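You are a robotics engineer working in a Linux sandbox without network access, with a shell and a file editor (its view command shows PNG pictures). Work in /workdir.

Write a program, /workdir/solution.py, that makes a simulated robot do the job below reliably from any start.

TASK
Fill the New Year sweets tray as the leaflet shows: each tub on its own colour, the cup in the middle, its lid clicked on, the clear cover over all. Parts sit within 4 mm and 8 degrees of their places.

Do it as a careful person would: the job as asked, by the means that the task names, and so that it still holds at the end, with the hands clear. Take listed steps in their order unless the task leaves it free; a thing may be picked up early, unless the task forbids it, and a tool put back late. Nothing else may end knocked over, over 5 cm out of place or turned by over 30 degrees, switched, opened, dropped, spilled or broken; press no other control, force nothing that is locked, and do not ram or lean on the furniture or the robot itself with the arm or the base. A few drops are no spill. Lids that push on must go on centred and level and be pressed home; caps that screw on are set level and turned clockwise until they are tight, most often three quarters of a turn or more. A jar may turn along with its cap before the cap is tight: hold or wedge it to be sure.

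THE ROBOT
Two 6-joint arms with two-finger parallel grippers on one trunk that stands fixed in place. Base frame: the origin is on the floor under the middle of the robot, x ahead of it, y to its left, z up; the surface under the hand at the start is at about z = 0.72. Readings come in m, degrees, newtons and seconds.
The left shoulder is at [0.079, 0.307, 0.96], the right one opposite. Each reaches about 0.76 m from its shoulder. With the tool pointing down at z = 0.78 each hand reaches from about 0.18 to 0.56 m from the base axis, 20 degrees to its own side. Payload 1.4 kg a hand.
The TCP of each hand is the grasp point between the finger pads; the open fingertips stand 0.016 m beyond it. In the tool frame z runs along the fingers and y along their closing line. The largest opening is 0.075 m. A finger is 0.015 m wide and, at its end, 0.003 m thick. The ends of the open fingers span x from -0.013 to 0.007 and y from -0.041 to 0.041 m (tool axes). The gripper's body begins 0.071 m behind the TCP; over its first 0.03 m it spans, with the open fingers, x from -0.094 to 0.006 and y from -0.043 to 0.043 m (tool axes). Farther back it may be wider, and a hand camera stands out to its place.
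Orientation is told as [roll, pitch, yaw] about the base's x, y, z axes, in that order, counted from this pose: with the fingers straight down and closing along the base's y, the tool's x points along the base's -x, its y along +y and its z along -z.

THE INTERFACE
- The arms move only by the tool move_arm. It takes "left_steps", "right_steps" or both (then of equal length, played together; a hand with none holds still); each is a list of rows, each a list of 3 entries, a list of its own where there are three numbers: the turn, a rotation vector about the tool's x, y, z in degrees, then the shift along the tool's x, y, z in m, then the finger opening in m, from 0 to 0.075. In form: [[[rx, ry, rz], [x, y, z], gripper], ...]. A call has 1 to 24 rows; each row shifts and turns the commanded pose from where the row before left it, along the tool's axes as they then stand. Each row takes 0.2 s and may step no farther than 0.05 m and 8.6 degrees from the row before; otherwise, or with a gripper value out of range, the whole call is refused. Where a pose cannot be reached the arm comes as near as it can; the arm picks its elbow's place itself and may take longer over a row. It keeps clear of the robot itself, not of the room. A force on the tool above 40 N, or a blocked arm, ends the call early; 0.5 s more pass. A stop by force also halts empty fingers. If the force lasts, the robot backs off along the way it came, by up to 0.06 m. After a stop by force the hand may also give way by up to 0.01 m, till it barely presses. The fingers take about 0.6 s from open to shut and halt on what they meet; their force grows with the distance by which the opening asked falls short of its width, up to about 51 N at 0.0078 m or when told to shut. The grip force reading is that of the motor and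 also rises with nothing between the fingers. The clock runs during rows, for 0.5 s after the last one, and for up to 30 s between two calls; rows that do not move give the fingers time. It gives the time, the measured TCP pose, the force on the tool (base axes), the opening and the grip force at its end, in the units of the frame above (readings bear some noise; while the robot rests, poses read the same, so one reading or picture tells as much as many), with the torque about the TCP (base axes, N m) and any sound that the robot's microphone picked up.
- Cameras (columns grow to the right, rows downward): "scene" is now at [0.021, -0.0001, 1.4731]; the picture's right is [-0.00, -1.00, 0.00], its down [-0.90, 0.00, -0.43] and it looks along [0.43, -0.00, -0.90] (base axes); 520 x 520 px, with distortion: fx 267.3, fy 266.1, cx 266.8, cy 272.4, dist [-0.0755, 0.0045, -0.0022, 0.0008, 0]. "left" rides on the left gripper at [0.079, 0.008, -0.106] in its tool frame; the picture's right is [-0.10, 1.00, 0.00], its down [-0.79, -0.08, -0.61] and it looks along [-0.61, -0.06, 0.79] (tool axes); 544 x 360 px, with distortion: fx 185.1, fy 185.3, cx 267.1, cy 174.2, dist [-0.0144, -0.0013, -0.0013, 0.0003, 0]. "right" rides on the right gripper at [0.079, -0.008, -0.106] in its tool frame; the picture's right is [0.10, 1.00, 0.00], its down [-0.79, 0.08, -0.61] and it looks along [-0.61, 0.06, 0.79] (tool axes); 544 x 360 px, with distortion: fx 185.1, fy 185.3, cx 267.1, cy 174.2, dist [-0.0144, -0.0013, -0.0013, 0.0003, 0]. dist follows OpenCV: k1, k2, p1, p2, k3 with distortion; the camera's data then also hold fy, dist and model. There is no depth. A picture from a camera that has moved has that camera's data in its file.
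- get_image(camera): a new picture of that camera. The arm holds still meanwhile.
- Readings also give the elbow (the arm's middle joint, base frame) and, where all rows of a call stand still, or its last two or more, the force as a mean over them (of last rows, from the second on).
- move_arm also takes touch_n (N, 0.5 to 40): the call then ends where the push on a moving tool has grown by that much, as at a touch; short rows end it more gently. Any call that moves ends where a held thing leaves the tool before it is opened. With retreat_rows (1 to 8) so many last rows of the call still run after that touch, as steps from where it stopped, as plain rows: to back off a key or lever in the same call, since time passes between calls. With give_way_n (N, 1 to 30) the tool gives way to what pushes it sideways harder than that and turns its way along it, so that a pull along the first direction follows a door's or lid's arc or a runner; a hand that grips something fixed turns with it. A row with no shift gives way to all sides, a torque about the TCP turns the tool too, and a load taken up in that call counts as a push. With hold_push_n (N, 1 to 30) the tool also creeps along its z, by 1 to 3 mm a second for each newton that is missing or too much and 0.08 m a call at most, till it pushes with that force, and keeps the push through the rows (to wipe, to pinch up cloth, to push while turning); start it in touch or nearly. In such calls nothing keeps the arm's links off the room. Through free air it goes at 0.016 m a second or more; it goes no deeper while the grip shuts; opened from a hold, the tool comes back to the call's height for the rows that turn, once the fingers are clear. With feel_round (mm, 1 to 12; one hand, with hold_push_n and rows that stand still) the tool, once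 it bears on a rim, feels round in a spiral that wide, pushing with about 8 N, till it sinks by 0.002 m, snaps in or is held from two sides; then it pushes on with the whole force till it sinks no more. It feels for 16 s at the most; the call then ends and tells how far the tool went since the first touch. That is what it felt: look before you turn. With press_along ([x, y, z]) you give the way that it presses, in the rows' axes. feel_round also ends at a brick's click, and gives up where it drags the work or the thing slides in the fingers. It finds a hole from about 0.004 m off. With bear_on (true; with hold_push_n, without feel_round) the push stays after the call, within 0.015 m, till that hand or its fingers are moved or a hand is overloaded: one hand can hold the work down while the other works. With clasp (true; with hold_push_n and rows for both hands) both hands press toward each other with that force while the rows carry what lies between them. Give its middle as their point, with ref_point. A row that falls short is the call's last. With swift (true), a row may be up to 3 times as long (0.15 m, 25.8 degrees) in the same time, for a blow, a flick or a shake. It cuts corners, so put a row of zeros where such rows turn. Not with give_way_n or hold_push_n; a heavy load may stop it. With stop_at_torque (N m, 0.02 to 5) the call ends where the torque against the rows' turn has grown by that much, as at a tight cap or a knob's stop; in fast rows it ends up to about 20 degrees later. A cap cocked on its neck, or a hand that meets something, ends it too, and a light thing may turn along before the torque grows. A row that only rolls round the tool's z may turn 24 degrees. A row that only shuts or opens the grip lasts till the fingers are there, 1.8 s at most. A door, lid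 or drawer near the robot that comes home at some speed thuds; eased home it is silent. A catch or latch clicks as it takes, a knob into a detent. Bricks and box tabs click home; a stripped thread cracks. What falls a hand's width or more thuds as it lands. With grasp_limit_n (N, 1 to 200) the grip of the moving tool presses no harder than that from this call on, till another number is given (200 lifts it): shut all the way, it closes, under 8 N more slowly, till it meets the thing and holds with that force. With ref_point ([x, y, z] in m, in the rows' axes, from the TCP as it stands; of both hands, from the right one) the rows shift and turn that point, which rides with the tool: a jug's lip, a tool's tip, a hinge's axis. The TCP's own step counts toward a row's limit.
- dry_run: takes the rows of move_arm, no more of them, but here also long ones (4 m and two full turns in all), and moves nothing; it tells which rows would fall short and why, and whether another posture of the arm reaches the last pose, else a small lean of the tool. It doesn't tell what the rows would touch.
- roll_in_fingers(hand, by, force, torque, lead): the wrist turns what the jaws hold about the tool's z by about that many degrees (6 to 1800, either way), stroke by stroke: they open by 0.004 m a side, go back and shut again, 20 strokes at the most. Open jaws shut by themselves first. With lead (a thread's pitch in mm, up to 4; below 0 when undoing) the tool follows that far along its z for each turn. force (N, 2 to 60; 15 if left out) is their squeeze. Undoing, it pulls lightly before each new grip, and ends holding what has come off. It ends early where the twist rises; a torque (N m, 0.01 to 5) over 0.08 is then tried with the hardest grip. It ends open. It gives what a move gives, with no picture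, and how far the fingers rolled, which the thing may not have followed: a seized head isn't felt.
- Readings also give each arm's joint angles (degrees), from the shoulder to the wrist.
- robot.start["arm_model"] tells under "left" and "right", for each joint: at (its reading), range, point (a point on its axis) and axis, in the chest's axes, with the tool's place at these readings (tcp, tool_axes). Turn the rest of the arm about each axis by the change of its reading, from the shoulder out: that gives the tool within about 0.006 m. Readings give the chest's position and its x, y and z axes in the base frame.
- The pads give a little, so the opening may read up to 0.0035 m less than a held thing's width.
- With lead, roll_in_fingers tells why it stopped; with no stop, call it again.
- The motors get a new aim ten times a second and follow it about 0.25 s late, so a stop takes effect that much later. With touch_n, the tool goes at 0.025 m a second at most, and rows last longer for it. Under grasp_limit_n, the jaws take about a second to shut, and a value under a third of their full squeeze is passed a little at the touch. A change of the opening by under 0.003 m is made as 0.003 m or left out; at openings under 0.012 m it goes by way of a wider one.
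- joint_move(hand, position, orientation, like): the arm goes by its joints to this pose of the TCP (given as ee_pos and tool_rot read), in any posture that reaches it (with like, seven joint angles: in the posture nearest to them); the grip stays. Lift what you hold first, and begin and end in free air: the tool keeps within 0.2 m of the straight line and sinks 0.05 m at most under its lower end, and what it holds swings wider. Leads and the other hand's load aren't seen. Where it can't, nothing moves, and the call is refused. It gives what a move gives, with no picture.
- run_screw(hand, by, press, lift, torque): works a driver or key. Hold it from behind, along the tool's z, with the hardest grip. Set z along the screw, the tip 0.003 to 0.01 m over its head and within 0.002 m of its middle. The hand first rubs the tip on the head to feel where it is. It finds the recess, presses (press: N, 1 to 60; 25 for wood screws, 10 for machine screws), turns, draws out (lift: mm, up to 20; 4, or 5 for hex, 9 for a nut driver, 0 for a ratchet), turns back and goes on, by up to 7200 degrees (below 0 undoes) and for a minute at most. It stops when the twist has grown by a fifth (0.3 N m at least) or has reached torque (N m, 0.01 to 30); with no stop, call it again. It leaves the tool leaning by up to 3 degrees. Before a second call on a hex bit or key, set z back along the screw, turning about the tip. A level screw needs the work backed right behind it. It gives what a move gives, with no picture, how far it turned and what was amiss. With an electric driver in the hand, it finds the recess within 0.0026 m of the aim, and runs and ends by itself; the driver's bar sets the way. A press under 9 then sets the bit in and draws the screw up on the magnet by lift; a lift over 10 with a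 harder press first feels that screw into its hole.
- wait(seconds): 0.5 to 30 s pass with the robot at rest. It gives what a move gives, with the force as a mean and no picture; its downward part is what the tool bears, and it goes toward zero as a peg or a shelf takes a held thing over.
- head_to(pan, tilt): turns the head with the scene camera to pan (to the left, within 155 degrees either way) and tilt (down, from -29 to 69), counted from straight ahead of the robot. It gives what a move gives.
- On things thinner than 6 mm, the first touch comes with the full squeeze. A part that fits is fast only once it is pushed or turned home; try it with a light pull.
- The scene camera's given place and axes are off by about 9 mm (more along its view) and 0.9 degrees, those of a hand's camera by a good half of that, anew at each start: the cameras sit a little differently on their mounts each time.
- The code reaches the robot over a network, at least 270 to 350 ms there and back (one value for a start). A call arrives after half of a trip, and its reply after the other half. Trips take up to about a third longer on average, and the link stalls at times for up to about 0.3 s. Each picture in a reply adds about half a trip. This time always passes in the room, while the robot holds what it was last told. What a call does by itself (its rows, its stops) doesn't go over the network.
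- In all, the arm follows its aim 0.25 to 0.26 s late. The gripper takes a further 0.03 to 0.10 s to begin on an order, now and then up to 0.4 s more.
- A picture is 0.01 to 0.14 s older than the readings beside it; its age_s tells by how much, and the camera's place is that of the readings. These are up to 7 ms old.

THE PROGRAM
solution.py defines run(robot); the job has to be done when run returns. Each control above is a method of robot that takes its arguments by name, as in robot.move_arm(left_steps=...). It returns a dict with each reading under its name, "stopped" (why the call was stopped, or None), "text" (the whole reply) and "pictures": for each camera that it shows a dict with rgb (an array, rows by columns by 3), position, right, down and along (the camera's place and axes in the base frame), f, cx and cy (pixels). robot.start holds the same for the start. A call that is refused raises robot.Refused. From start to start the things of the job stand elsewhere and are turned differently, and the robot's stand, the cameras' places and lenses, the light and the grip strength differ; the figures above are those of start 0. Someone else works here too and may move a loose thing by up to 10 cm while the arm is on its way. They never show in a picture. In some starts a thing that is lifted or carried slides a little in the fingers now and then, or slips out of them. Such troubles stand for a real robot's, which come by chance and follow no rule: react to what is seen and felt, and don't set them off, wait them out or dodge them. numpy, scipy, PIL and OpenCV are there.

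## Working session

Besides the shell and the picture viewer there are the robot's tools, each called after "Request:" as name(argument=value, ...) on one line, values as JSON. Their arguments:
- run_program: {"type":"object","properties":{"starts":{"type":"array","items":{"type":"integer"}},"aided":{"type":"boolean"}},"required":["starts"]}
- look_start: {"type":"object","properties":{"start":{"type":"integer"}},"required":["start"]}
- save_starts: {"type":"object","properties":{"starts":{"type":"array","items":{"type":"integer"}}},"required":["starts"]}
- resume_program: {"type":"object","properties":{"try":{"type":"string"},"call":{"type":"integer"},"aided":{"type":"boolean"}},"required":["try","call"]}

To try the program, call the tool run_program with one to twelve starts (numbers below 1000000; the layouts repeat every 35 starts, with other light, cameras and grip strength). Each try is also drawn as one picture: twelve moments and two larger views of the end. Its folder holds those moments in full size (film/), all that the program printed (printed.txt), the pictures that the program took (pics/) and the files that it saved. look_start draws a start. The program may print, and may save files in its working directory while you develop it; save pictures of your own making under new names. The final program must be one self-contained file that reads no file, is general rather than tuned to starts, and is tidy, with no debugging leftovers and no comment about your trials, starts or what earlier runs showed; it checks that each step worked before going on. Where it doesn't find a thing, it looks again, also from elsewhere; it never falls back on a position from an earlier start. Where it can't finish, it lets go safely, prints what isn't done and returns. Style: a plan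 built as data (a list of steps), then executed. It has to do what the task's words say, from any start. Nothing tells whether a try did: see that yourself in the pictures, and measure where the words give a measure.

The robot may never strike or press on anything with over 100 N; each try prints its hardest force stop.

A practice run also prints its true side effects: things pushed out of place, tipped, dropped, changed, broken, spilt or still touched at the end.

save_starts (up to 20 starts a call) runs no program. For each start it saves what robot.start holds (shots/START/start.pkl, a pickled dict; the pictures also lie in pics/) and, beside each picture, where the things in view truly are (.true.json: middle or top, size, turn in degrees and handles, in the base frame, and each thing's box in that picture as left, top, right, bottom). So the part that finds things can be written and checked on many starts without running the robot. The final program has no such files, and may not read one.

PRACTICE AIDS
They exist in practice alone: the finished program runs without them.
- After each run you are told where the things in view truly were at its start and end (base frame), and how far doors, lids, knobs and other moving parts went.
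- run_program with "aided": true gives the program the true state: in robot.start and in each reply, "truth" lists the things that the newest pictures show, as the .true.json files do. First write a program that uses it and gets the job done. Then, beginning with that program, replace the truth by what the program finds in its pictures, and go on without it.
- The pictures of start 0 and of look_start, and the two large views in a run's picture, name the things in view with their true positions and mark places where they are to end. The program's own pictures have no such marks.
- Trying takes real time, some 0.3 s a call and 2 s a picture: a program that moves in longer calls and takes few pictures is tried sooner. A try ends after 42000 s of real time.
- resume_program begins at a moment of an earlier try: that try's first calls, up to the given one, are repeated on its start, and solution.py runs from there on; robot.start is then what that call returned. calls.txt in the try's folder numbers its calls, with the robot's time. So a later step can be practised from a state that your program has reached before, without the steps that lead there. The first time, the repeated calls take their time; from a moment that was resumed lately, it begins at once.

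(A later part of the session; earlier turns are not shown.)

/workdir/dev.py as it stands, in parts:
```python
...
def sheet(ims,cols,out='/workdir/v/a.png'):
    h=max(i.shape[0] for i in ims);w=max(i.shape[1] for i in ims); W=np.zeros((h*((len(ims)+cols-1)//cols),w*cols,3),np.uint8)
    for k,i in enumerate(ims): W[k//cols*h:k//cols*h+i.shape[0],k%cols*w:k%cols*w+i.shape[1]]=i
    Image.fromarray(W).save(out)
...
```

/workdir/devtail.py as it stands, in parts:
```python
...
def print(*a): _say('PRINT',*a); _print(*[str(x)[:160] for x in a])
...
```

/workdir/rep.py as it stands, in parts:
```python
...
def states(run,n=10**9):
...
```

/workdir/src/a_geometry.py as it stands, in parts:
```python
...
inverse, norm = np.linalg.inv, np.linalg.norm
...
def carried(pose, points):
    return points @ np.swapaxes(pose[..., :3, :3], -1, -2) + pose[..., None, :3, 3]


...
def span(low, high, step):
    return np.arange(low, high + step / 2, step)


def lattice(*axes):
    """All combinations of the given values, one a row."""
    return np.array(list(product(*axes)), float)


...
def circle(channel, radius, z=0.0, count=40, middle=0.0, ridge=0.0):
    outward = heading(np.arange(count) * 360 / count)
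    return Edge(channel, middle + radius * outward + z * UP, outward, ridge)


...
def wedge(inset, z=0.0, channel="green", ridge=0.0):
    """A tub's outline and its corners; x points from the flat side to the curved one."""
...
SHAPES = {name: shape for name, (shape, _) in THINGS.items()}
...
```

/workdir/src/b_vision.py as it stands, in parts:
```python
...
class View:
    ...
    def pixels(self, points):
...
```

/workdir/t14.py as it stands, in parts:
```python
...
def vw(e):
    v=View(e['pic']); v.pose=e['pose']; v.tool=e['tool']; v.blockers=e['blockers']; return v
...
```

```bash
cd /workdir && cat src/g_job.py devtail.py
```

```text
# ---------------------------------------------------------------- the job

GATE = 0.015


class Job:
    """The steps of the plan, and the skills of which they are made."""

    def __init__(self, robot):
        self.robot = robot
        self.arms = {hand: Arm(robot, hand) for hand in SIDE}
        self.table = Table()
        self.head_error = shift()
        self.is_calibrated = self.has_clicked = False
        self.held = None  # the move under way, from the grip to the release
        self.bungled = []  # tool poses at which a grip has failed
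        self.shunned = defaultdict(list)  # places at which a closer look has not shown the thing
        robot.head_to(pan=0, tilt=62)

    def is_done(self, action, name):
        return {"calibrate": self.is_calibrated, "place": name in self.table.seated,
                "click": self.has_clicked and name in self.table.seated}[action]

    # getting about

    def travel(self, arm, pose):
        """Up if need be, across and down to the pose, with the other arm out of the way."""
        for other in self.arms.values():
            if other is not arm and pose is not arm.home:
                self.park(other)
        points = hand_points(max(arm.opening, 0))
        if self.held and self.held.hand == arm.hand:
            points = np.vstack([points, carried(inverse(self.held.grip), SHAPES[self.held.name].corners)])
        way = route(self.table, arm.hand, arm.pose, pose, points)
        arm.settle(way[0], 0.004)
        arm.follow(way[1:])
        arm.settle(way[-1], 0.004)
        if arm.settle(pose, 0.002) > 0.02:
            raise Trouble(f"the {arm.hand} hand does not get where it should")

    def park(self, arm):
        if not is_near(arm.pose, arm.home, 0.05, 15):
            self.travel(arm, arm.home)

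    # looking from the head

    def overview(self):
        view = View(self.robot.get_image(camera="scene")["pictures"]["scene"])
        view.pose = view.pose @ self.head_error
        return view

    def survey(self):
        """With the arms parked, check where everything is."""
        for arm in self.arms.values():
            self.park(arm)
        table, view = self.table, self.overview()
        self.track_tray(view)
        for name in list(THINGS)[1:] if self.is_calibrated else []:
            if name not in table.poses or not self.is_still_there(view, name):
                table.forget(name)
                pose = discover(view, name, table.blockers("tray"), self.shunned[name])
                if pose is not None:
                    table.put(name, pose)
        table.map_clutter(view)

    def track_tray(self, view):
        table = self.table
        if "tray" in table.poses:
            tray, blockers = table.filled_tray(), table.blockers("tray", *table.seated)
            pose = search(view, tray, table.poses["tray"], 0.006, 0.002, blockers=blockers)
            if scores(view, tray, pose[None], blockers)[0] > 0.4:
                return
        pose = discover(view, "tray")
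        table.put("tray", self.seek("tray") if pose is None else pose)
        table.read_spots(view)
        table.poses.update({name: table.seat(name) for name in THINGS if name in table.seated})

    def is_still_there(self, view, name):
        table, shape = self.table, SHAPES[name]
        if name in table.seated:
            face = carried(table.poses[name], shape.face)
            covered = "cover" in table.seated - {name} or not view.shows(face, table.blockers(name)).any()
            return covered or tint_errors(name, np.median(view.tints(face), 0)) < 1.5
        blockers = table.blockers(name, "tray")
        return merit(view, name, search(view, shape, table.poses[name], 0.01, 0.002, blockers=blockers), blockers) > 0.45

    def seek(self, name):
        """Look for a thing that the head does not see, with the hands from several places."""
        for sideways, arm in product((0.08, 0.36), self.arms.values()):
            self.travel(arm, shift(0.3, sideways * SIDE[arm.hand], 0.92) @ DOWN)
            pose = discover(arm.look(), name, self.table.blockers(name, "tray"), self.shunned[name])
            if pose is not None:
                return pose
        self.shunned[name].clear()
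        raise Trouble(f"the {name} is nowhere to be seen")

    # looking from a hand

    def measure(self, view, name, thorough=False):
        """Refine the pose of a thing that the view shows. Returns whether it has been found."""
        table, shape, guess = self.table, SHAPES[name], self.table.poses[name]
        on_tray = norm((guess - table.poses["tray"])[:2, 3]) < TRAY.radius + 0.02
        blockers = table.blockers(name, *["tray"] * int(on_tray))
        searches = [(0.012, 0.002, (-8, 0, 8)), (0.04, 0.005, span(0, 350, 10))]
        for reach, step, yaws in searches[:1 + thorough]:
            pose = search(view, shape, guess if on_tray else upright(guess, TABLE), reach, step,
                          [0] if shape.is_round else yaws, (0, 0.004, 0.008) if on_tray else [0], blockers)
            pose, agreement = fit(view, shape, pose, ANYHOW if on_tray else UPRIGHT, blockers)
            if agreement > 0.55:
                table.put(name, pose)
                return True
        return False

    def measure_tray(self, view, blockers=()):
        table = self.table
        tray, blockers = table.filled_tray(), [*blockers, *table.blockers("tray", *table.seated)]
        pose = search(view, tray, upright(table.poses["tray"], TABLE), 0.012, 0.002, (-3, 0, 3), blockers=blockers)
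        pose, agreement = fit(view, tray, pose, (0.005, 0.005, 0.002, 0.5, 0.5, 3), blockers)
        if agreement < 0.45:
            raise Trouble("the tray is not where it was")
        table.put("tray", pose)

    def measure_grip(self, view):
        """See how the thing sits between the pads. Returns its pose."""
        shape = SHAPES[self.held.name]
        guesses = (view.tool @ inverse(self.held.grip) @ shift(z=shape.hold) @ turn("x", span(-15, 15, 5))[:, None]
                   @ shift(*lattice([0], span(-0.01, 0.01, 0.002), span(-0.012, 0.008, 0.002) - shape.hold).T))
        guesses = guesses.reshape(-1, 4, 4)
        pose, agreement = fit(view, shape, guesses[scores(view, shape, guesses, slack=1).argmax()], HELD)
        if agreement < 0.45:
            raise Trouble(f"the {self.held.name} does not sit well in the fingers")
        self.held.grip = inverse(pose) @ view.tool
        return pose

    # the steps

    def calibrate(self, name):
        """Find the errors of both arms and all cameras from views of the empty tray."""
        table, arms, rough = self.table, list(self.arms.values()), self.table.poses[name]
        for arm in arms:
            arm.sightings = []
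        for arm in arms:
            views = []
            for tool in calibration_poses(table, arm.hand):
                self.travel(arm, tool)
                views.append(view := arm.look())
                reach, step = (0.024, 0.004) if arm.sightings else (0.06, 0.006)
                pose = search(view, TRAY, table.poses[name], reach, step, (-5, 0, 5), (-2 * step, 0, 2 * step))
                pose, _ = fit(view, TRAY, pose, (0.01, 0.01, 0.01, 3, 3, 5), reaches=(8, 6, 4))
                pose, agreement = fit(view, TRAY, pose, (0.01, 0.01, 0.01, 3, 3, 5), reaches=(3, 2, 2))
                if agreement > 0.6:
                    arm.sightings.append((joint_angles(arm.hand, view.reading)[0], inverse(view.pose) @ pose))
                    table.poses[name], _ = solve_errors(arms, upright(rough, TABLE))
            if len(arm.sightings) < 4:
                raise Trouble(f"the {arm.hand} camera does not show the tray clearly")
            arm.find_fingers(views)
            table.poses[name], worst = solve_errors(arms, upright(rough, TABLE))
            if worst > 8:
                raise Trouble("the tray has moved during the calibration")
            self.park(arm)
        view = self.overview()
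        seen = search(view, TRAY, table.poses[name], 0.048, 0.004, (-2, 2))
        seen, agreement = fit(view, TRAY, seen, (0.01, 0.01, 0.012, 0.7, 0.7, 1.5))
        if agreement < 0.5:
            raise Trouble("the head does not show the tray clearly")
        self.head_error = self.head_error @ inverse(view.pose) @ table.poses[name] @ inverse(seen) @ view.pose
        self.is_calibrated = True

    def place(self, name):
        """Make the next move that brings the thing to its seat."""
        if name not in self.table.poses:
            self.table.put(name, self.seek(name))
        move = self.aim(name)
        self.pick_up(move)
        self.set_down()
        self.check(move)

    def aim(self, name):
        """Hover over the thing to be moved and look, until the look confirms the plan."""
        table, arms = self.table, self.arms.values()
        move = next_move(table, arms, name, self.bungled)
        for _ in range(4):
            arm, planned = self.arms[move.hand], move
            if arm.order < FULL_OPENING:
                arm.grip(FULL_OPENING)
            self.travel(arm, shift(z=HOVER) @ move.pick)
            view = arm.look()
            if not self.measure(view, move.name, thorough=True):
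                self.shunned[move.name].append(table.poses.pop(move.name)[:3, 3])
                raise Trouble(f"the {move.name} is not where it was seen")
            for other in table.poses.keys() - table.seated - {"tray", move.name}:
                if view.shows(carried(table.poses[other], SHAPES[other].face)).all() and is_near(
                        table.poses[other], move.pick, 0.16, 360):
                    self.measure(view, other)
            move = next_move(table, arms, name, self.bungled)
            if (move.name, move.hand) == (planned.name, planned.hand) and is_near(move.pick, planned.pick, 0.015, 25):
                break
        else:
            raise Trouble(f"the {name} is seen in a new place at each look")
        return move

    def pick_up(self, move):
        arm, shape = self.arms[move.hand], SHAPES[move.name]
        self.bungled.append(move.pick)
        arm.settle(shift(z=HOVER) @ move.pick, 0.002)
        arm.settle(shift(z=shape.height - shape.hold + 0.008) @ move.pick, 0.001)
        if arm.sink(move.pick) > 0.004:
            raise Trouble(f"the fingers do not get down beside the {move.name}")
        arm.settle(move.pick, 0.001, passes=2)
        grip = move.grip @ inverse(move.pick) @ arm.pose
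        arm.grip(0, shape.force)
        if abs(arm.opening - shape.width + 0.002) > 0.005:
            arm.grip(FULL_OPENING)
            raise Trouble(f"the grip has missed the {move.name}")
        self.bungled.pop()
        self.table.forget(move.name)
        self.held = replace(move, grip=grip)
        arm.rise(0.025)

    def set_down(self):
        """Carry the held thing over its end, line it up by eye, lower it and let it go."""
        table, move = self.table, self.held
        arm, shape = self.arms[move.hand], SHAPES[move.name]

        def goal():
            return move.end if move.aside else table.seat(move.name) @ move.end

        highest = max(table.poses[name][2, 3] + SHAPES[name].height for name in ["tray", *table.seated])
        height = 0.03 if move.aside else max(0.03, highest + 0.012 - goal()[2, 3])
        self.travel(arm, shift(z=height) @ goal() @ move.grip)
        for sway in SWAYS:
            view = arm.look()
            seen = self.measure_grip(view)
            if not move.aside:
                self.measure_tray(view, solids_of([(shape, seen)]))
            target = goal() @ shift(*sway) @ move.grip
            if not move.aside and tool_costs(table, arm.hand, target[None], shape.width)[0] >= 10 * BLOCKED:
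                raise Trouble(f"the {move.name} cannot be seated as it sits in the fingers")
            arm.settle(shift(z=height) @ target, 0.001)
            arm.settle(shift(z=GATE + 0.005) @ target, 0.001, passes=2)
            arm.settle(shift(z=GATE) @ target, 0.0005, passes=8)
            if arm.sink(target) < (0.007 if shape is LID and not move.aside else 0.004):
                break
            height = GATE + 0.01
            arm.settle(shift(z=height) @ target)
        else:
            raise Trouble(f"the {move.name} does not go down into its place")
        self.release(arm, goal() if move.aside else table.seat(move.name))

    def release(self, arm, pose):
        name, shape = self.held.name, SHAPES[self.held.name]
        arm.grip(loose_opening(shape))
        self.table.put(name, pose)
        self.held = None
        arm.rise(HOVER)
        arm.grip(FULL_OPENING)

    def check(self, move):
        """Look at the thing that has been let go, and note it as seated if it is."""
        table, name, view = self.table, move.name, self.arms[move.hand].look()
        if not move.aside:
            self.measure_tray(view)
        if not self.measure(view, name):
            raise Trouble(f"the {name} is not where it was set down")
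        if not move.aside:
            off = inverse(table.seat(name)) @ table.poses[name]
            height, tilt = (0.008, 8) if name == "lid" else (0.003, 4)
            if norm(off[:2, 3]) > 0.0035 or off[2, 3] > height or tilt_of(off) > tilt or (
                    name in TUBS and abs(yaw_of(off)) > 6):
                raise Trouble(f"the {name} does not sit right")
            table.seated.add(name)

    def click(self, name):
        """Press the lid home with the shut fingertips."""
        table = self.table
        arm, tool = press_pose(table, list(self.arms.values()))
        arm.grip(0)
        self.travel(arm, shift(z=0.02) @ tool)
        arm.settle(shift(z=0.006) @ tool, 0.001)
        arm.sounds.clear()
        for _ in range(14):
            arm.follow([shift(z=-0.006) @ arm.pose])
            if "snap" in arm.sounds[-1]:
                self.has_clicked = True
                break
        arm.settle(shift(z=HOVER) @ tool, passes=6)
        arm.grip(FULL_OPENING)
        view = arm.look()
        self.measure_tray(view)
        if not self.measure(view, name) or not self.has_clicked:
            raise Trouble("the lid has not clicked on")

    def let_go(self):
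        """After trouble: put down what is still held, and lift the hands clear."""
        if self.held:
            arm, shape = self.arms[self.held.hand], SHAPES[self.held.name]
            if arm.opening > shape.width / 2:
                arm.rise(0.03)
                self.held = way_out(self.table, self.held, arm.pose)
                self.set_down()
            self.held = None
        for arm in self.arms.values():
            if not is_near(arm.pose, arm.home, 0.05, 15):
                arm.rise(HOVER)
                arm.grip(FULL_OPENING)


SWAYS = 0.001 * np.array([(0.3, 0), (1.0, 0), (0.3, 1.2), (0.3, -1.2), (-1.0, 0)])

PLAN = [("calibrate", "tray"),
        *[("place", tub) for tub in TUBS],
        ("place", "cup"),
        ("place", "lid"),
        ("click", "lid"),
        ("place", "cover")]
PATIENCE = 8


def run(robot):
    job, attempts, step = Job(robot), Counter(), PLAN[0]
    while step and attempts[step] < PATIENCE:
        attempts[step] += 1
        try:
            job.let_go()
            job.survey()
            step = next((step for step in PLAN if not job.is_done(*step)), None)
            if step:
                getattr(job, step[0])(step[1])
        except (Trouble, robot.Refused) as trouble:
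            print(f"{' '.join(step)}: {trouble}")
    for step in PLAN:
        if not job.is_done(*step):
            print("not done:", *step)


# ================================================================ DEV TAIL
import pickle as _pk, time as _tm, traceback as _tb, sys as _sys
_NAMES={'pumpkin seed tub':'green tub','coconut ribbon tub':'pink tub','candied kumquat tub':'orange tub','lotus seed tub':'white tub','candied tamarind tub':'brown tub','candied ginger tub':'yellow tub','melon seed cup':'cup','gold cup lid':'lid','clear tray cover':'cover','lacquer sweets tray':'tray'}
_LOG=[]; _TXT=[]; _TRUE={}; _J=[]
def _say(*a): _TXT.append(f'[{len(_LOG)}] '+' '.join(str(x) for x in a))
def _mm(v): return np.round(np.array(v)*1e3,1).tolist()
def _p6(d): return np.round(d*[1e3,1e3,1e3,1,1,1],1).tolist()
class _Rec:
    def __init__(s,r): s._r=r; s.start=r.start; s.Refused=r.Refused
    def __getattr__(s,n):
        def f(**k):
            r=getattr(s._r,n)(**k); _LOG.append((n,k,dict(r)))
            for t in r.get('truth') or []:
                if t['name'] in _NAMES and n=='get_image': _TRUE[_NAMES[t['name']]]=t
            x={a:b for a,b in r.items() if 'reach' in a or a=='heard' or (a=='stopped' and b)}
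            if x: _say('   !!',str(x)[:300])
            return r
        return f
def _vs(name,pose):
    t=_TRUE.get(name)
    if not t: return f'at {_mm(pose[:3,3])} yaw {yaw_of(pose):.0f} tilt {tilt_of(pose):.1f}'
    c=carried(pose,np.array([[0,0,SHAPES[name].height/2]]))[0]
    y=wrapped(yaw_of(pose)-t['yaw']-90*(name=='tray')) if name in TUBS+['tray'] else 0
    return f"err {_mm(c-t['centre'])} yaw {y:.1f} tilt {tilt_of(pose):.1f}/{t.get('tilt')} true {t['centre']} {t['yaw']}"
def _wrap(owner,name,after):
    get=(lambda:globals()[name]) if owner is None else (lambda:getattr(owner,name)); f=get()
    def g(*a,**k):
        r=f(*a,**k); after(r,*a,**k); return r
    if owner is None: globals()[name]=g
    else: setattr(owner,name,g)
_AG=[0]
_wrap(None,'fit',lambda r,*a,**k:_AG.__setitem__(0,round(r[1],2)))
def _desc(m): return f"{m.name}{'*' if m.aside else ''} {m.hand} lean {np.degrees(np.arctan2(-m.grip[2,0],-m.grip[2,2])):.0f} cant {np.degrees(np.arcsin(m.pick[2,1])):.0f} tilt {tilt_of(m.end):.0f} cost {m.cost:.1f} pick {_mm(m.pick[:3,3])} q {joint_angles(m.hand,m.pick)[0].round().tolist()}"
_wrap(None,'next_move',lambda r,*a:_say('plan',_desc(r)))
_wrap(None,'discover',lambda r,v,n,*a:_say(' discover',n,None if r is None else _vs(n,r)))
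_wrap(None,'solve_errors',lambda r,arms,t:_say(' cal ag',_AG[0],'worst',round(r[1],1),_vs('tray',r[0])))
_wrap(Job,'calibrate',lambda r,j,n:[_say('errors',a.hand,a.errors[:6].round(2).tolist(),_p6(a.errors[6:])) for a in j.arms.values()]+[_say('head',_p6(difference(j.head_error,shift())),j.table.directions)])
_wrap(Job,'measure',lambda r,j,v,n,**k:_say(' measure',n,r,_AG[0],_vs(n,j.table.poses[n]),'off '+str(_p6(difference(inverse(j.table.seat(n))@j.table.poses[n],shift()))) if (n!='lid' or 'cup' in j.table.poses) and is_near(j.table.seat(n),j.table.poses[n],0.03,360) else ''))
_wrap(Job,'measure_tray',lambda r,j,*a:_say(' tray',_AG[0],_vs('tray',j.table.poses['tray'])))
def _mg(f):
    def g(j,v):
        g0=j.held.grip; r=f(j,v); _say(' grip',_AG[0],_vs(j.held.name,r),'slid',_p6(difference(g0@inverse(j.held.grip),shift()))); return r
    return g
Job.measure_grip=_mg(Job.measure_grip)
def _st(f):
    def g(a,pose,tolerance=0.003,passes=4):
        n=len(_LOG); r=f(a,pose,tolerance,passes)
        if tolerance<0.0015 or r>0.008: _say('   settle',tolerance,len(_LOG)-n,_p6(difference(a.pose,pose)))
        return r
    return g
Arm.settle=_st(Arm.settle)
_wrap(Arm,'sink',lambda r,a,p,**k:_say('   sink',_p6(difference(a.pose,p)),a.reply[a.hand+'_contact_force']))
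_wrap(Arm,'grip',lambda r,a,o,*f:o==0 and _say('   shut',a.opening,a.reply[a.hand+'_grip_force']))
_wrap(Job,'survey',lambda r,j:(_J.append(j),_say('== survey t',_LOG[-1][2].get('t'),'cpu',round(_tm.process_time()),'seated',len(j.table.seated),'missing',[n for n in THINGS if n not in j.table.poses])))
_print=print
def print(*a): _say('PRINT',*a); _print(*[str(x)[:160] for x in a])
_run=run
def run(robot):
    try: _run(_Rec(robot))
    except Exception: _say(_tb.format_exc()); _print(_tb.format_exc()[-700:])
    finally:
        if type(robot).__name__=='Replay': _print('\n'.join(_TXT[-robot.replay:]))
        else:
            open('log.txt','w').write('\n'.join(_TXT)+'\n'); _pk.dump((dict(robot.start),_LOG),open('log.pkl','wb'))
```

```bash
cd /workdir && cat dev.py rep.py t14.py t15.py t16.py t12.py; ls; ls runs
```

```text
import glob, json, pickle
for f in sorted(glob.glob('/workdir/src/*.py')): exec(compile(open(f).read(),f,'exec'))
from PIL import Image
NAMES={'pumpkin seed tub':'green tub','coconut ribbon tub':'pink tub','candied kumquat tub':'orange tub','lotus seed tub':'white tub','candied tamarind tub':'brown tub','candied ginger tub':'yellow tub','melon seed cup':'cup','gold cup lid':'lid','clear tray cover':'cover','lacquer sweets tray':'tray'}
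def shape_of(n): return {'cup':CUP,'lid':LID,'cover':COVER,'tray':TRAY}.get(n,TUB)
def true_poses(things):
    return {NAMES[t['name']]:standing(t['centre'][0],t['centre'][1],t['centre'][2]-shape_of(NAMES[t['name']]).height/2,t['yaw']+(90 if 'lacq' in t['name'] else 0)) for t in things if t['name'] in NAMES}
def overlay(view,items,k=3,blockers=(),crop=None):
    im=cv2.resize(view.picture['rgb'],None,fx=k,fy=k,interpolation=cv2.INTER_CUBIC); al=[]
    for shape,pose in items:
        for e in shape.edges(carried(inverse(pose),view.eye[None])[0]):
            P=carried(pose,e.points); s=view.shows(P,blockers)
            for u,ok in zip(view.pixels(P),s):
                if np.abs(u).max()<2000: cv2.circle(im,tuple(int(a) for a in np.round((u+.5)*k-.5)),1,(0,255,255) if ok else (255,0,255),-1); al.append(u)
    if crop:
        c=(np.clip(np.min(al,0),0,None)+np.clip(np.max(al,0),None,im.shape[1::-1]))/2*k; im=np.array(Image.fromarray(im).crop((int(c[0])-crop,int(c[1])-crop,int(c[0])+crop,int(c[1])+crop)))
    return im
def sheet(ims,cols,out='/workdir/v/a.png'):
    h=max(i.shape[0] for i in ims);w=max(i.shape[1] for i in ims); W=np.zeros((h*((len(ims)+cols-1)//cols),w*cols,3),np.uint8)
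    for k,i in enumerate(ims): W[k//cols*h:k//cols*h+i.shape[0],k%cols*w:k%cols*w+i.shape[1]]=i
    Image.fromarray(W).save(out)
np.set_printoptions(suppress=True,linewidth=200)
"""replay a run with its own solution.py; collects the state at each hand-camera measurement"""
import pickle,sys,runpy,copy,io,contextlib
import numpy as np
class Stop(BaseException): pass
class Refused(Exception): pass
class Replay:
    Refused=Refused; replay=1
    def __init__(s,run,n): s.start,s.log=pickle.load(open(f'/workdir/runs/{run}/log.pkl','rb')); s.i=0; s.n=min(n,len(s.log))
    def __getattr__(s,name):
        def f(**k):
            if s.i>=s.n: raise Stop
            n,kk,r=s.log[s.i]; s.i+=1; assert n==name,(s.i,n,name); return r
        return f
def states(run,n=10**9):
    G={}; exec(compile(open(f'/workdir/runs/{run}/solution.py').read(),'sol','exec'),G); R=Replay(run,n); out=[]
    for m in ('measure','measure_tray','measure_grip'):
        def w(f,m):
            def g(j,v,*a,**k):
                e=dict(i=R.i,kind=m,arg=a[0] if m=='measure' else None,pic=v.picture,pose=v.pose,tool=v.tool,blockers=v.blockers,poses=dict(j.table.poses),seated=set(j.table.seated),dirs=j.table.directions,held=j.held and (j.held.name,j.held.grip),truth=R.log[R.i-1][2].get('truth'))
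                out.append(e)
                try: return f(j,v,*a,**k)
                finally: e['after']=dict(j.table.poses); e['grip']=j.held and j.held.grip; e['ag']=G['_AG'][0]
            return g
        setattr(G['Job'],m,w(getattr(G['Job'],m),m))
    with contextlib.redirect_stdout(io.StringIO()):
        try: G['run'](R)
        except Stop: pass
    return out,G
if __name__=='__main__':
    for run in sys.argv[1:]: pickle.dump(states(run)[0],open(f'/workdir/runs/{run}/states.pkl','wb'))
from dev import *
import sys
def vw(e):
    v=View(e['pic']); v.pose=e['pose']; v.tool=e['tool']; v.blockers=e['blockers']; return v
def show(e,k=2):
    v=vw(e)
    if e['kind']=='measure_grip': it=[(SHAPES[e['held'][0]],e['tool']@inverse(e['grip']))]
    elif e['kind']=='measure': it=[(SHAPES[e['arg']],e['after'][e['arg']])]
    else:
        T=Table(); T.poses=e['after']; T.seated=e['seated']; it=[(T.filled_tray(),T.poses['tray'])]
    im=overlay(v,it,k,crop=int(110*k)); cv2.putText(im,f"{e['i']} {e['kind'][7:]} {e['arg'] or ''} {e['ag']}",(3,14),0,.5,(255,255,0)); return im
if __name__=='__main__':
    S=pickle.load(open(f'runs/{sys.argv[1]}/states.pkl','rb')); I=[int(a) for a in sys.argv[2:]]
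    sheet([show(e) for e in S if e['i'] in I][:12],4)
from t14 import *
S=pickle.load(open(f'runs/{sys.argv[1]}/states.pkl','rb')); ims=[]
for e in S:
    if e['kind']=='measure_grip' and e['i'] in [int(a) for a in sys.argv[2:]]:
        v=vw(e); v.blockers=[]; sh=SHAPES[e['held'][0]]
        ims.append(np.vstack([overlay(v,[(sh,e['tool']@inverse(g))],5,crop=300) for g in (e['held'][1],e['grip'])]))
sheet(ims,3)
from t14 import *
S=pickle.load(open(f'runs/{sys.argv[1]}/states.pkl','rb'))
for e in S:
    if e['kind']=='measure_tray': continue
    v=vw(e); n=e['arg'] or e['held'][0]; sh=SHAPES[n]
    p=e['after'][n] if e['arg'] else e['tool']@inverse(e['grip'])
    t=[t for t in e['truth'] if NAMES.get(t['name'])==n][0]; o=[]
    if not e['arg']: v.blockers=[]
    for lines in ([0,1,2],[0],[1],[2]):
        class Sub:
            def edges(s,eye): E=sh.edges(eye); return [E[k] for k in lines]
        q,a=fit(v,Sub(),p,(.02,.02,.02,.7,.7,5),reaches=(3,2,2)); o.append(np.round((carried(q,np.array([[0,0,.017]]))[0]-t['centre'])*1e3,1).tolist())
    print(e['i'],e['kind'][7:],n,round(norm(p[:3,3]-v.eye),3),o)
from dev import *
from kin import truth
from multiprocessing import Pool
import time,sys,types
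DIR={'green tub':30,'yellow tub':90,'brown tub':150,'white tub':-150,'orange tub':-90,'pink tub':-30}
def desc(m):
    g=m.grip; lean=np.degrees(np.arctan2(-g[2,0],-g[2,2])); c=np.degrees(np.arcsin(m.pick[2,1]))
    return f"{m.name[:2]}{'*' if m.aside else ''}:{m.hand[0]}{lean:.0f}{f'c{c:.0f}' if abs(c)>1 else ''}{f't{tilt_of(m.end):.0f}' if tilt_of(m.end)>1 else ''}({m.cost:.0f})"
def one(s):
    T=Table(); tr=truth(s); T.poses=true_poses(tr.values() if isinstance(tr,dict) else tr); T.directions=DIR
    T.room[:]=np.minimum(T.poses['tray'][0,3]+0.14-CELLS[...,0],1); T.room[-1]=1
    arms=[types.SimpleNamespace(hand=h,pose=standing(0.17,0.47*SIDE[h],0.93,50*SIDE[h])@DOWN) for h in SIDE]; o=[]; t0=time.time()
    for n in TUBS+['cup','lid','cover']:
        for k in range(4):
            try: m=next_move(T,arms,n,[])
            except Trouble as e: o.append('FAIL '+n); break
            o.append(desc(m)); T.poses[m.name]=m.end if m.aside else T.seat(n)
            if not m.aside: break
        T.poses[n]=T.seat(n); T.seated.add(n)
    return f'{s} '+' '.join(o)+f' {time.time()-t0:.0f}s'
for l in Pool(2).map(one,[int(a) for a in sys.argv[1:]] or range(35)): print(l)
__pycache__
ba.py
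build.py
cal1.py
cal2.pkl
cal2.py
cal3.py
cal4.py
cal5.py
cams1.pkl
dev.py
devtail.py
exp007.py
explib.py
feas.py
kin.py
mont.py
mt1.pkl
pics
rep.py
runs
scene_truth.pkl
shots
solution.py
src
start0
summ.py
t1.py
t10.py
t11.py
t12.py
t13.py
t14.py
t15.py
t16.py
t2.py
t3.py
t4.py
t5.py
t6.py
t7.py
t8.py
t9.py
v
vis0.py
002_start1
004_start0
005_start1
006_start1
007_start1
008_start1
009_start1
010_start1
```

```bash
cd /workdir && grep -v '!!' runs/010_start1/log.txt | cut -c1-220 | head -90; ls runs/010_start1; python t16.py 010_start1
```

```text
[7]    settle 0.003 4 [0.2, 1.3, -16.8, -0.5, -0.6, 0.1]
[12]    settle 0.003 4 [0.3, -0.9, -27.3, 0.3, -0.5, -0.1]
[18]  discover tray err [11.1, -5.7, -0.7] yaw 0.8 tilt 0.4/0 true [0.46, 0.08, 0.729] -90.0
[18] == survey t None cpu 1 seated 0 missing ['green tub', 'pink tub', 'orange tub', 'white tub', 'brown tub', 'yellow tub', 'cup', 'lid', 'cover']
[24]  cal ag 0.94 worst 1.1 err [2.2, 0.4, 0.5] yaw 0.1 tilt 0.0/0 true [0.46, 0.08, 0.729] -90.0
[27]  cal ag 0.97 worst 1.1 err [-7.4, 3.5, 0.5] yaw 0.1 tilt 0.0/0 true [0.46, 0.08, 0.729] -90.0
[31]  cal ag 0.89 worst 1.2 err [-6.7, 1.6, 0.5] yaw 0.3 tilt 0.0/0 true [0.46, 0.08, 0.729] -90.0
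[34]  cal ag 0.96 worst 1.5 err [-7.2, 1.7, 0.5] yaw 0.3 tilt 0.0/0 true [0.46, 0.08, 0.729] -90.0
[36]  cal ag 0.97 worst 1.7 err [-7.1, 1.2, 0.5] yaw 0.3 tilt 0.0/0 true [0.46, 0.08, 0.729] -90.0
[38]  cal ag 0.91 worst 1.8 err [-7.5, 0.8, 0.5] yaw 0.5 tilt 0.0/0 true [0.46, 0.08, 0.729] -90.0
[38]  cal ag 1.0 worst 2.1 err [-7.4, 0.8, 0.5] yaw 0.5 tilt 0.0/0 true [0.46, 0.08, 0.729] -90.0
[49]  cal ag 0.91 worst 2.1 err [-4.7, 5.7, 0.5] yaw 1.2 tilt 0.0/0 true [0.46, 0.08, 0.729] -90.0
[51]  cal ag 0.82 worst 2.1 err [-6.4, 2.5, 0.5] yaw 0.7 tilt 0.0/0 true [0.46, 0.08, 0.729] -90.0
[53]  cal ag 0.96 worst 2.2 err [-6.2, 3.0, 0.5] yaw 0.7 tilt 0.0/0 true [0.46, 0.08, 0.729] -90.0
[58]  cal ag 0.86 worst 2.2 err [-6.0, 3.3, 0.5] yaw 0.7 tilt 0.0/0 true [0.46, 0.08, 0.729] -90.0
[64]  cal ag 0.96 worst 2.1 err [-6.0, 3.2, 0.5] yaw 0.9 tilt 0.0/0 true [0.46, 0.08, 0.729] -90.0
[69]  cal ag 0.99 worst 2.1 err [-6.2, 2.9, 0.5] yaw 0.8 tilt 0.0/0 true [0.46, 0.08, 0.729] -90.0
[69]  cal ag 0.99 worst 2.2 err [-6.2, 3.0, 0.5] yaw 0.7 tilt 0.0/0 true [0.46, 0.08, 0.729] -90.0
[73] errors left [0.65, -0.37, 0.78, 1.74, -0.66, -1.02] [5.0, -5.8, -3.0, 0.3, -0.2, -0.0]
[73] errors right [0.06, -0.26, 0.69, 0.67, 0.09, 0.67] [6.2, -0.8, -5.5, -0.1, -0.8, -0.1]
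[73] head [-13.3, 10.6, -23.6, -0.3, 0.4, 0.2] {'green tub': np.float64(30.0), 'pink tub': np.float64(330.0), 'orange tub': np.float64(270.0), 'white tub': np.float64(210.0), 'brown tub': np.float64(150.0), 'yellow tub':
[74]  discover green tub err [-4.0, 1.9, 0.3] yaw -1.4 tilt 0.2/0 true [0.398, -0.084, 0.737] -119.0
[74]  discover pink tub err [-3.7, 1.1, 0.1] yaw -0.1 tilt 0.1/0 true [0.251, -0.082, 0.737] -57.0
[74]  discover orange tub err [-3.9, -0.8, 0.3] yaw 1.1 tilt 0.2/0 true [0.26, -0.193, 0.737] 121.0
[74]  discover white tub err [-1.3, 1.0, 0.1] yaw 0.4 tilt 0.1/0 true [0.408, -0.212, 0.737] -161.0
[74]  discover brown tub err [-3.0, 1.3, 0.3] yaw -0.9 tilt 0.2/0 true [0.5, -0.082, 0.737] 14.0
[74]  discover yellow tub err [-1.8, 2.6, 0.1] yaw 0.5 tilt 0.1/0 true [0.565, -0.239, 0.737] -179.0
[74]  discover cup err [-5.6, 2.4, 0.3] yaw 0.0 tilt 0.0/0 true [0.306, 0.078, 0.743] 34.0
[74]  discover lid err [-7.9, 4.1, 0.4] yaw 0.0 tilt 0.1/0 true [0.545, 0.198, 0.725] 180.0
[74]  discover cover err [-6.5, 5.2, -0.2] yaw 0.0 tilt 0.1/0 true [0.441, 0.328, 0.759] -91.0
[74] == survey t None cpu 11 seated 0 missing []
[74] plan green tub* right lean 5 cant 0 tilt 0 cost 8.9 pick [391.4, -80.6, 757.8] q [30.0, 44.0, 96.0, 38.0, 4.0, 60.0]
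[81]  measure green tub True 0.98 err [-7.2, 1.6, 0.4] yaw 1.1 tilt 0.6/0 true [0.398, -0.084, 0.737] -119.0 
[81] plan green tub* right lean 5 cant -0 tilt 0 cost 7.9 pick [388.0, -80.8, 757.9] q [30.0, 44.0, 96.0, 37.0, 5.0, 58.0]
[85]    settle 0.001 3 [-0.6, 0.0, -0.8, -0.2, 0.0, 0.2]
[88]    sink [-0.2, -0.2, -0.8, -0.2, 0.2, 0.1] [-3.5, -2.7, 1.1]
[88]    settle 0.001 0 [-0.2, -0.2, -0.8, -0.2, 0.2, 0.1]
[89]    shut 0.0522 7.0
[94]  grip 0.99 err [-6.2, 3.3, -2.2] yaw 1.1 tilt 1.5/1 true [0.387, -0.08, 0.77] -1.0 slid [0.0, 3.0, -1.8, 1.3, -0.2, 0.0]
[96]    settle 0.001 2 [0.4, 0.2, 0.2, 0.3, 0.1, 0.1]
[97]    settle 0.001 1 [0.5, -0.4, 0.6, -0.2, -0.3, 0.2]
[100]    settle 0.0005 3 [0.1, 0.4, -0.2, -0.1, -0.0, -0.2]
[102]    sink [-0.8, -0.2, -0.3, -0.0, 0.1, 0.2] [-0.8, -1.6, 0.8]
[106]  measure green tub True 0.98 err [-5.7, 0.3, 0.7] yaw 0.6 tilt 0.5/0 true [0.386, -0.084, 0.737] -1.0 
[112] == survey t None cpu 13 seated 0 missing []
[112] plan green tub left lean 25 cant -0 tilt 0 cost 3.4 pick [380.3, -78.4, 759.0] q [-48.0, 53.0, 80.0, 29.0, 16.0, 40.0]
[117]  measure green tub True 0.86 err [-4.2, 0.9, 3.4] yaw 0.8 tilt 1.0/0 true [0.386, -0.084, 0.737] -1.0 
[117]  measure brown tub True 0.86 err [-2.8, 1.0, 1.9] yaw 0.6 tilt 1.3/0 true [0.5, -0.082, 0.737] 14.0 
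[117]  measure white tub True 0.61 err [-1.3, -8.5, 2.6] yaw 4.7 tilt 0.5/0 true [0.408, -0.212, 0.737] -161.0 
[117]  measure pink tub True 0.85 err [-6.9, -2.7, 2.9] yaw 0.1 tilt 0.6/0 true [0.251, -0.082, 0.737] -57.0 
[117] plan green tub left lean 25 cant 0 tilt 0 cost 0.9 pick [381.8, -77.3, 761.5] q [-47.0, 52.0, 81.0, 27.0, 17.0, 40.0]
[123]    settle 0.001 4 [-1.3, 1.0, -3.4, 0.2, 0.3, -0.2]
[126]    sink [-0.3, 1.0, -0.3, 0.2, 0.2, 0.1] [-4.2, 4.3, 0.8]
[127]    settle 0.001 1 [0.7, -0.5, -0.3, 0.1, 0.0, 0.1]
[128]    shut 0.0513 12.6
[131]    settle 0.004 0 [-2.2, -2.9, 7.3, -0.3, -0.1, -0.1]
[133]  grip 0.76 err [-4.9, 3.2, -0.4] yaw 0.9 tilt 1.7/1 true [0.511, 0.11, 0.774] 30.0 slid [0.3, -3.0, -0.4, -1.7, 0.1, -0.1]
[133]  tray 0.79 err [-5.5, 4.1, 0.7] yaw 1.3 tilt 0.4/0 true [0.46, 0.08, 0.729] -90.0
[136]    settle 0.001 3 [0.1, 0.2, -0.8, 0.1, 0.3, -0.1]
[138]    settle 0.001 2 [-1.1, 0.7, -2.1, 0.1, 0.0, 0.2]
[146]    settle 0.0005 8 [0.8, 0.3, 0.2, -0.1, -0.2, 0.1]
[148]    sink [1.0, -1.8, -0.8, -0.3, -0.1, -0.5] [-1.3, 0.3, 0.9]
[153]  tray 0.82 err [-5.5, 3.7, 1.1] yaw 1.2 tilt 0.2/0 true [0.46, 0.08, 0.729] -90.0
[153]  measure green tub True 0.85 err [-6.8, 5.6, 2.1] yaw 1.5 tilt 0.8/0 true [0.512, 0.111, 0.744] 30.0 off [0.0, 1.6, 1.3, -0.8, 0.1, 0.2]
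[157] == survey t None cpu 16 seated 1 missing []
[157] plan pink tub* left lean -10 cant -0 tilt 0 cost 10.1 pick [243.1, -85.3, 760.8] q [-55.0, 48.0, 91.0, 41.0, 10.0, -88.0]
[161]  measure pink tub True 0.99 err [-7.9, -1.7, 3.6] yaw 0.8 tilt 0.4/0 true [0.251, -0.082, 0.737] -57.0 
[161]  measure orange tub True 0.99 err [-5.3, -3.6, 4.5] yaw 1.3 tilt 1.0/0 true [0.26, -0.193, 0.737] 121.0 
[161] plan pink tub* left lean -10 cant -0 tilt 0 cost 8.9 pick [241.9, -84.5, 761.6] q [-55.0, 48.0, 92.0, 41.0, 10.0, -89.0]
[163]    settle 0.001 2 [-0.1, 0.1, -0.3, -0.1, 0.1, -0.1]
[165]    sink [0.8, 0.4, 0.2, 0.0, -0.3, 0.2] [-1.4, 0.8, 1.0]
[165]    settle 0.001 0 [0.8, 0.4, 0.2, 0.0, -0.3, 0.2]
[166]    shut 0.0522 7.2
[171]  grip 0.95 err [-3.6, 2.3, -6.6] yaw 2.9 tilt 1.1/1 true [0.327, -0.062, 0.768] -41.0 slid [-0.2, 2.1, -7.1, -0.4, 1.3, 1.6]
[174]    settle 0.001 3 [0.8, 0.3, 1.3, 0.1, -0.2, -0.1]
[176]    settle 0.001 2 [-1.2, 1.8, -2.5, 0.3, 0.2, -0.0]
[184]    settle 0.0005 8 [-1.1, 0.1, -1.4, -0.0, -0.0, -0.3]
[187]    sink [-0.0, 0.7, -2.8, 0.3, 0.3, -0.0] [-1.1, 0.5, -0.6]
[191]  measure pink tub True 0.99 err [-6.4, -1.3, 3.2] yaw 0.7 tilt 0.4/0 true [0.324, -0.061, 0.737] -42.0 
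[197] == survey t None cpu 19 seated 1 missing []
[197] plan pink tub right lean 30 cant -0 tilt 0 cost 3.0 pick [313.5, -66.9, 761.2] q [42.0, 23.0, 137.0, -11.0, -3.0, -6.0]
[202]    settle 0.004 4 [-107.4, -308.9, 88.2, -4.2, 24.7, -74.0]
[206]    settle 0.002 4 [-107.4, -308.9, 100.2, -4.2, 24.7, -74.0]
[206] PRINT place pink tub: the right hand does not get where it should
[210] == survey t None cpu 20 seated 1 missing []
[210] plan pink tub right lean 30 cant -0 tilt 0 cost 3.0 pick [313.5, -66.9, 761.2] q [42.0, 23.0, 137.0, -11.0, -3.0, -6.0]
[215]    settle 0.004 4 [-109.2, -312.2, 90.8, -4.4, 24.3, -74.8]
[219]    settle 0.002 4 [-109.2, -312.2, 102.8, -4.4, 24.3, -74.8]
[219] PRINT place pink tub: the right hand does not get where it should
[224] == survey t None cpu 21 seated 1 missing []
calls.txt
film
film.png
log.pkl
log.txt
pics
printed.txt
solution.py
states.pkl
81  green tub 0.207 [[-7.0, 1.4, 0.1], [-6.8, 1.4, 0.5], [-7.1, 1.6, -0.1], [-7.4, 1.7, 0.6]]
94 _grip green tub 0.176 [[-6.2, 3.6, -2.5], [-6.1, 3.1, -1.8], [-6.2, 3.6, -2.8], [-6.2, 4.1, -3.0]]
106  green tub 0.206 [[-5.7, 0.6, 0.5], [-5.7, 1.0, 0.8], [-5.8, -0.0, 0.8], [-5.7, 0.2, 0.7]]
117  green tub 0.189 [[-4.2, 1.0, 3.5], [-4.2, -0.4, 3.6], [-4.3, 1.6, 3.6], [-4.2, 1.5, 3.7]]
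117  white tub 0.299 [[-1.8, 0.8, 6.3], [-2.0, -1.8, 6.2], [-2.1, 2.4, 6.0], [-2.3, 9.8, 9.6]]
117  brown tub 0.219 [[-2.1, 0.4, 1.4], [-1.7, -0.2, 1.6], [-3.6, 2.0, 2.4], [-4.0, 2.1, 2.8]]
117  pink tub 0.236 [[-5.8, -1.8, 3.3], [-6.7, -2.7, 3.6], [-5.6, -1.5, 3.1], [-4.9, -1.2, 3.7]]
133 _grip green tub 0.165 [[-4.4, 2.8, -0.9], [-4.6, 3.1, -0.5], [-4.0, 2.1, -1.5], [-4.2, 2.6, -0.9]]
153  green tub 0.19 [[-6.9, 5.7, 2.1], [-7.2, 6.1, 2.9], [-6.5, 5.1, 1.3], [-6.9, 5.8, 2.2]]
161  pink tub 0.211 [[-8.2, -1.9, 4.7], [-8.3, -2.1, 5.9], [-8.0, -1.7, 3.3], [-8.5, -2.1, 5.2]]
161  orange tub 0.226 [[-5.6, -3.2, 5.3], [-5.1, -3.6, 5.1], [-6.1, -2.6, 6.1], [-6.0, -2.6, 5.9]]
171 _grip pink tub 0.18 [[-3.8, 2.2, -6.2], [-3.6, 2.2, -5.9], [-4.0, 2.2, -6.5], [-4.4, 1.9, -5.5]]
191  pink tub 0.208 [[-6.5, -1.5, 4.0], [-6.6, -1.6, 5.1], [-6.3, -1.2, 2.6], [-6.7, -1.6, 4.4]]
```

```bash
cd /workdir && python t15.py 010_start1 94 133 171
```

```text
(no output)
```

View /workdir/v/a.png

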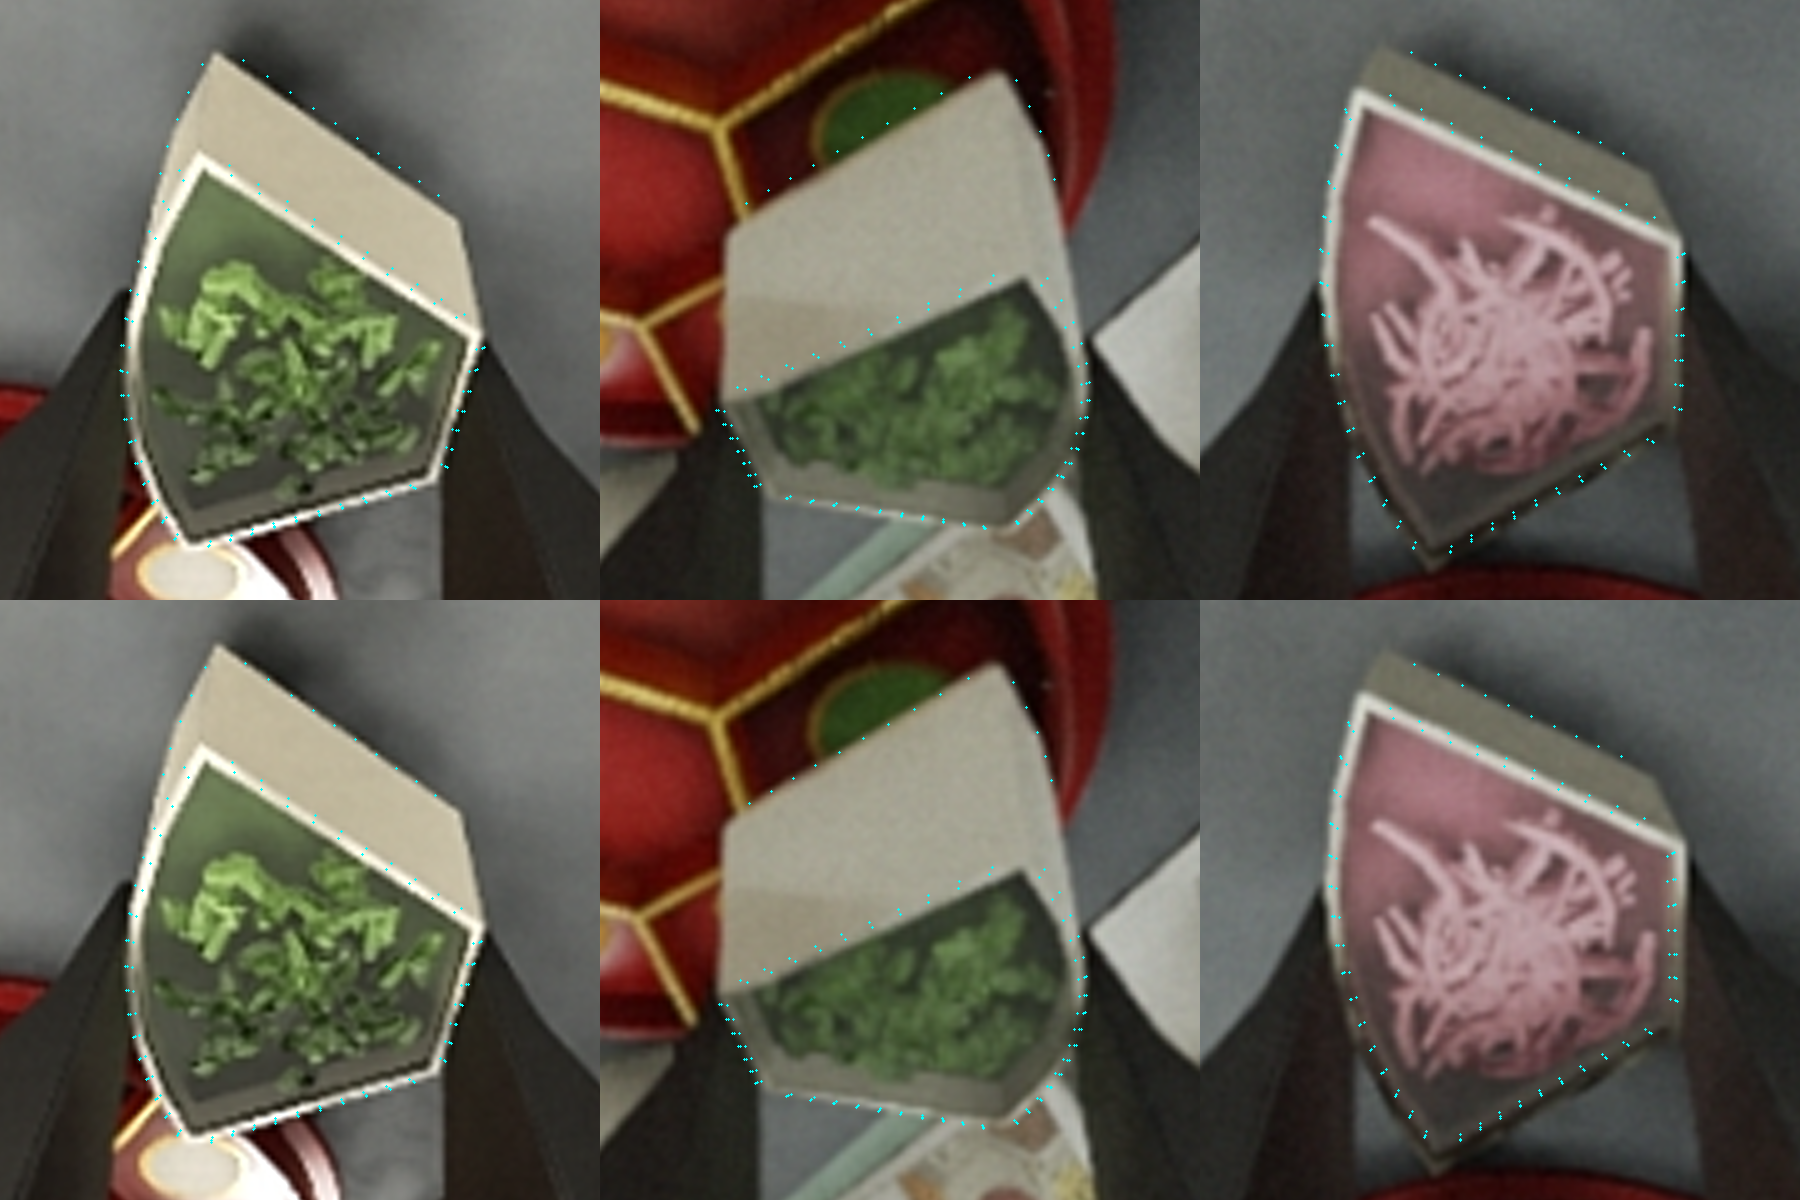

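```bash
cd /workdir && cat > t17.py <<'E'
from t14 import *
S=pickle.load(open(f'runs/{sys.argv[1]}/states.pkl','rb'))
ims=[]
for e in S:
    if e['i'] not in [int(a) for a in sys.argv[2:]] or e['kind']=='measure_tray': continue
    v=vw(e); n=e['arg'] or e['held'][0]; sh=SHAPES[n]
    if e['arg'] and e['arg']!='green tub': continue
    p=e['after'][n] if e['arg'] else e['tool']@inverse(e['held'][1])
    # rectified top view at rim height
    g=lattice(span(-.036,.036,.00015),span(-.052,.052,.00015),[0.034]).reshape(481,-1,3)
    px=v.pixels(carried(p,g.reshape(-1,3))).reshape(481,-1,2).astype(np.float32)
    im=cv2.remap(e['pic']['rgb'],px[...,0],px[...,1],cv2.INTER_CUBIC)
    for q in wedge(0,0.034)[0].points: cv2.circle(im,(int(round((q[1]+.052)/.00015)),int(round((q[0]+.036)/.00015))),2,(0,255,255),-1)
    ims.append(im); print(e['i'],(inverse(p)@v.pose)[:3,3].round(4),e['pic'].get('age_s'))
sheet(ims,2)
E
python t17.py 010_start1 81 94 106 133
```

```text
81 [ 0.0037 -0.0963  0.1832] 0.046
94 [ 0.0085 -0.0989  0.1412] 0.038
106 [ 0.0088 -0.0954  0.1825] 0.039
133 [0.0043 0.1275 0.1012] 0.014
```

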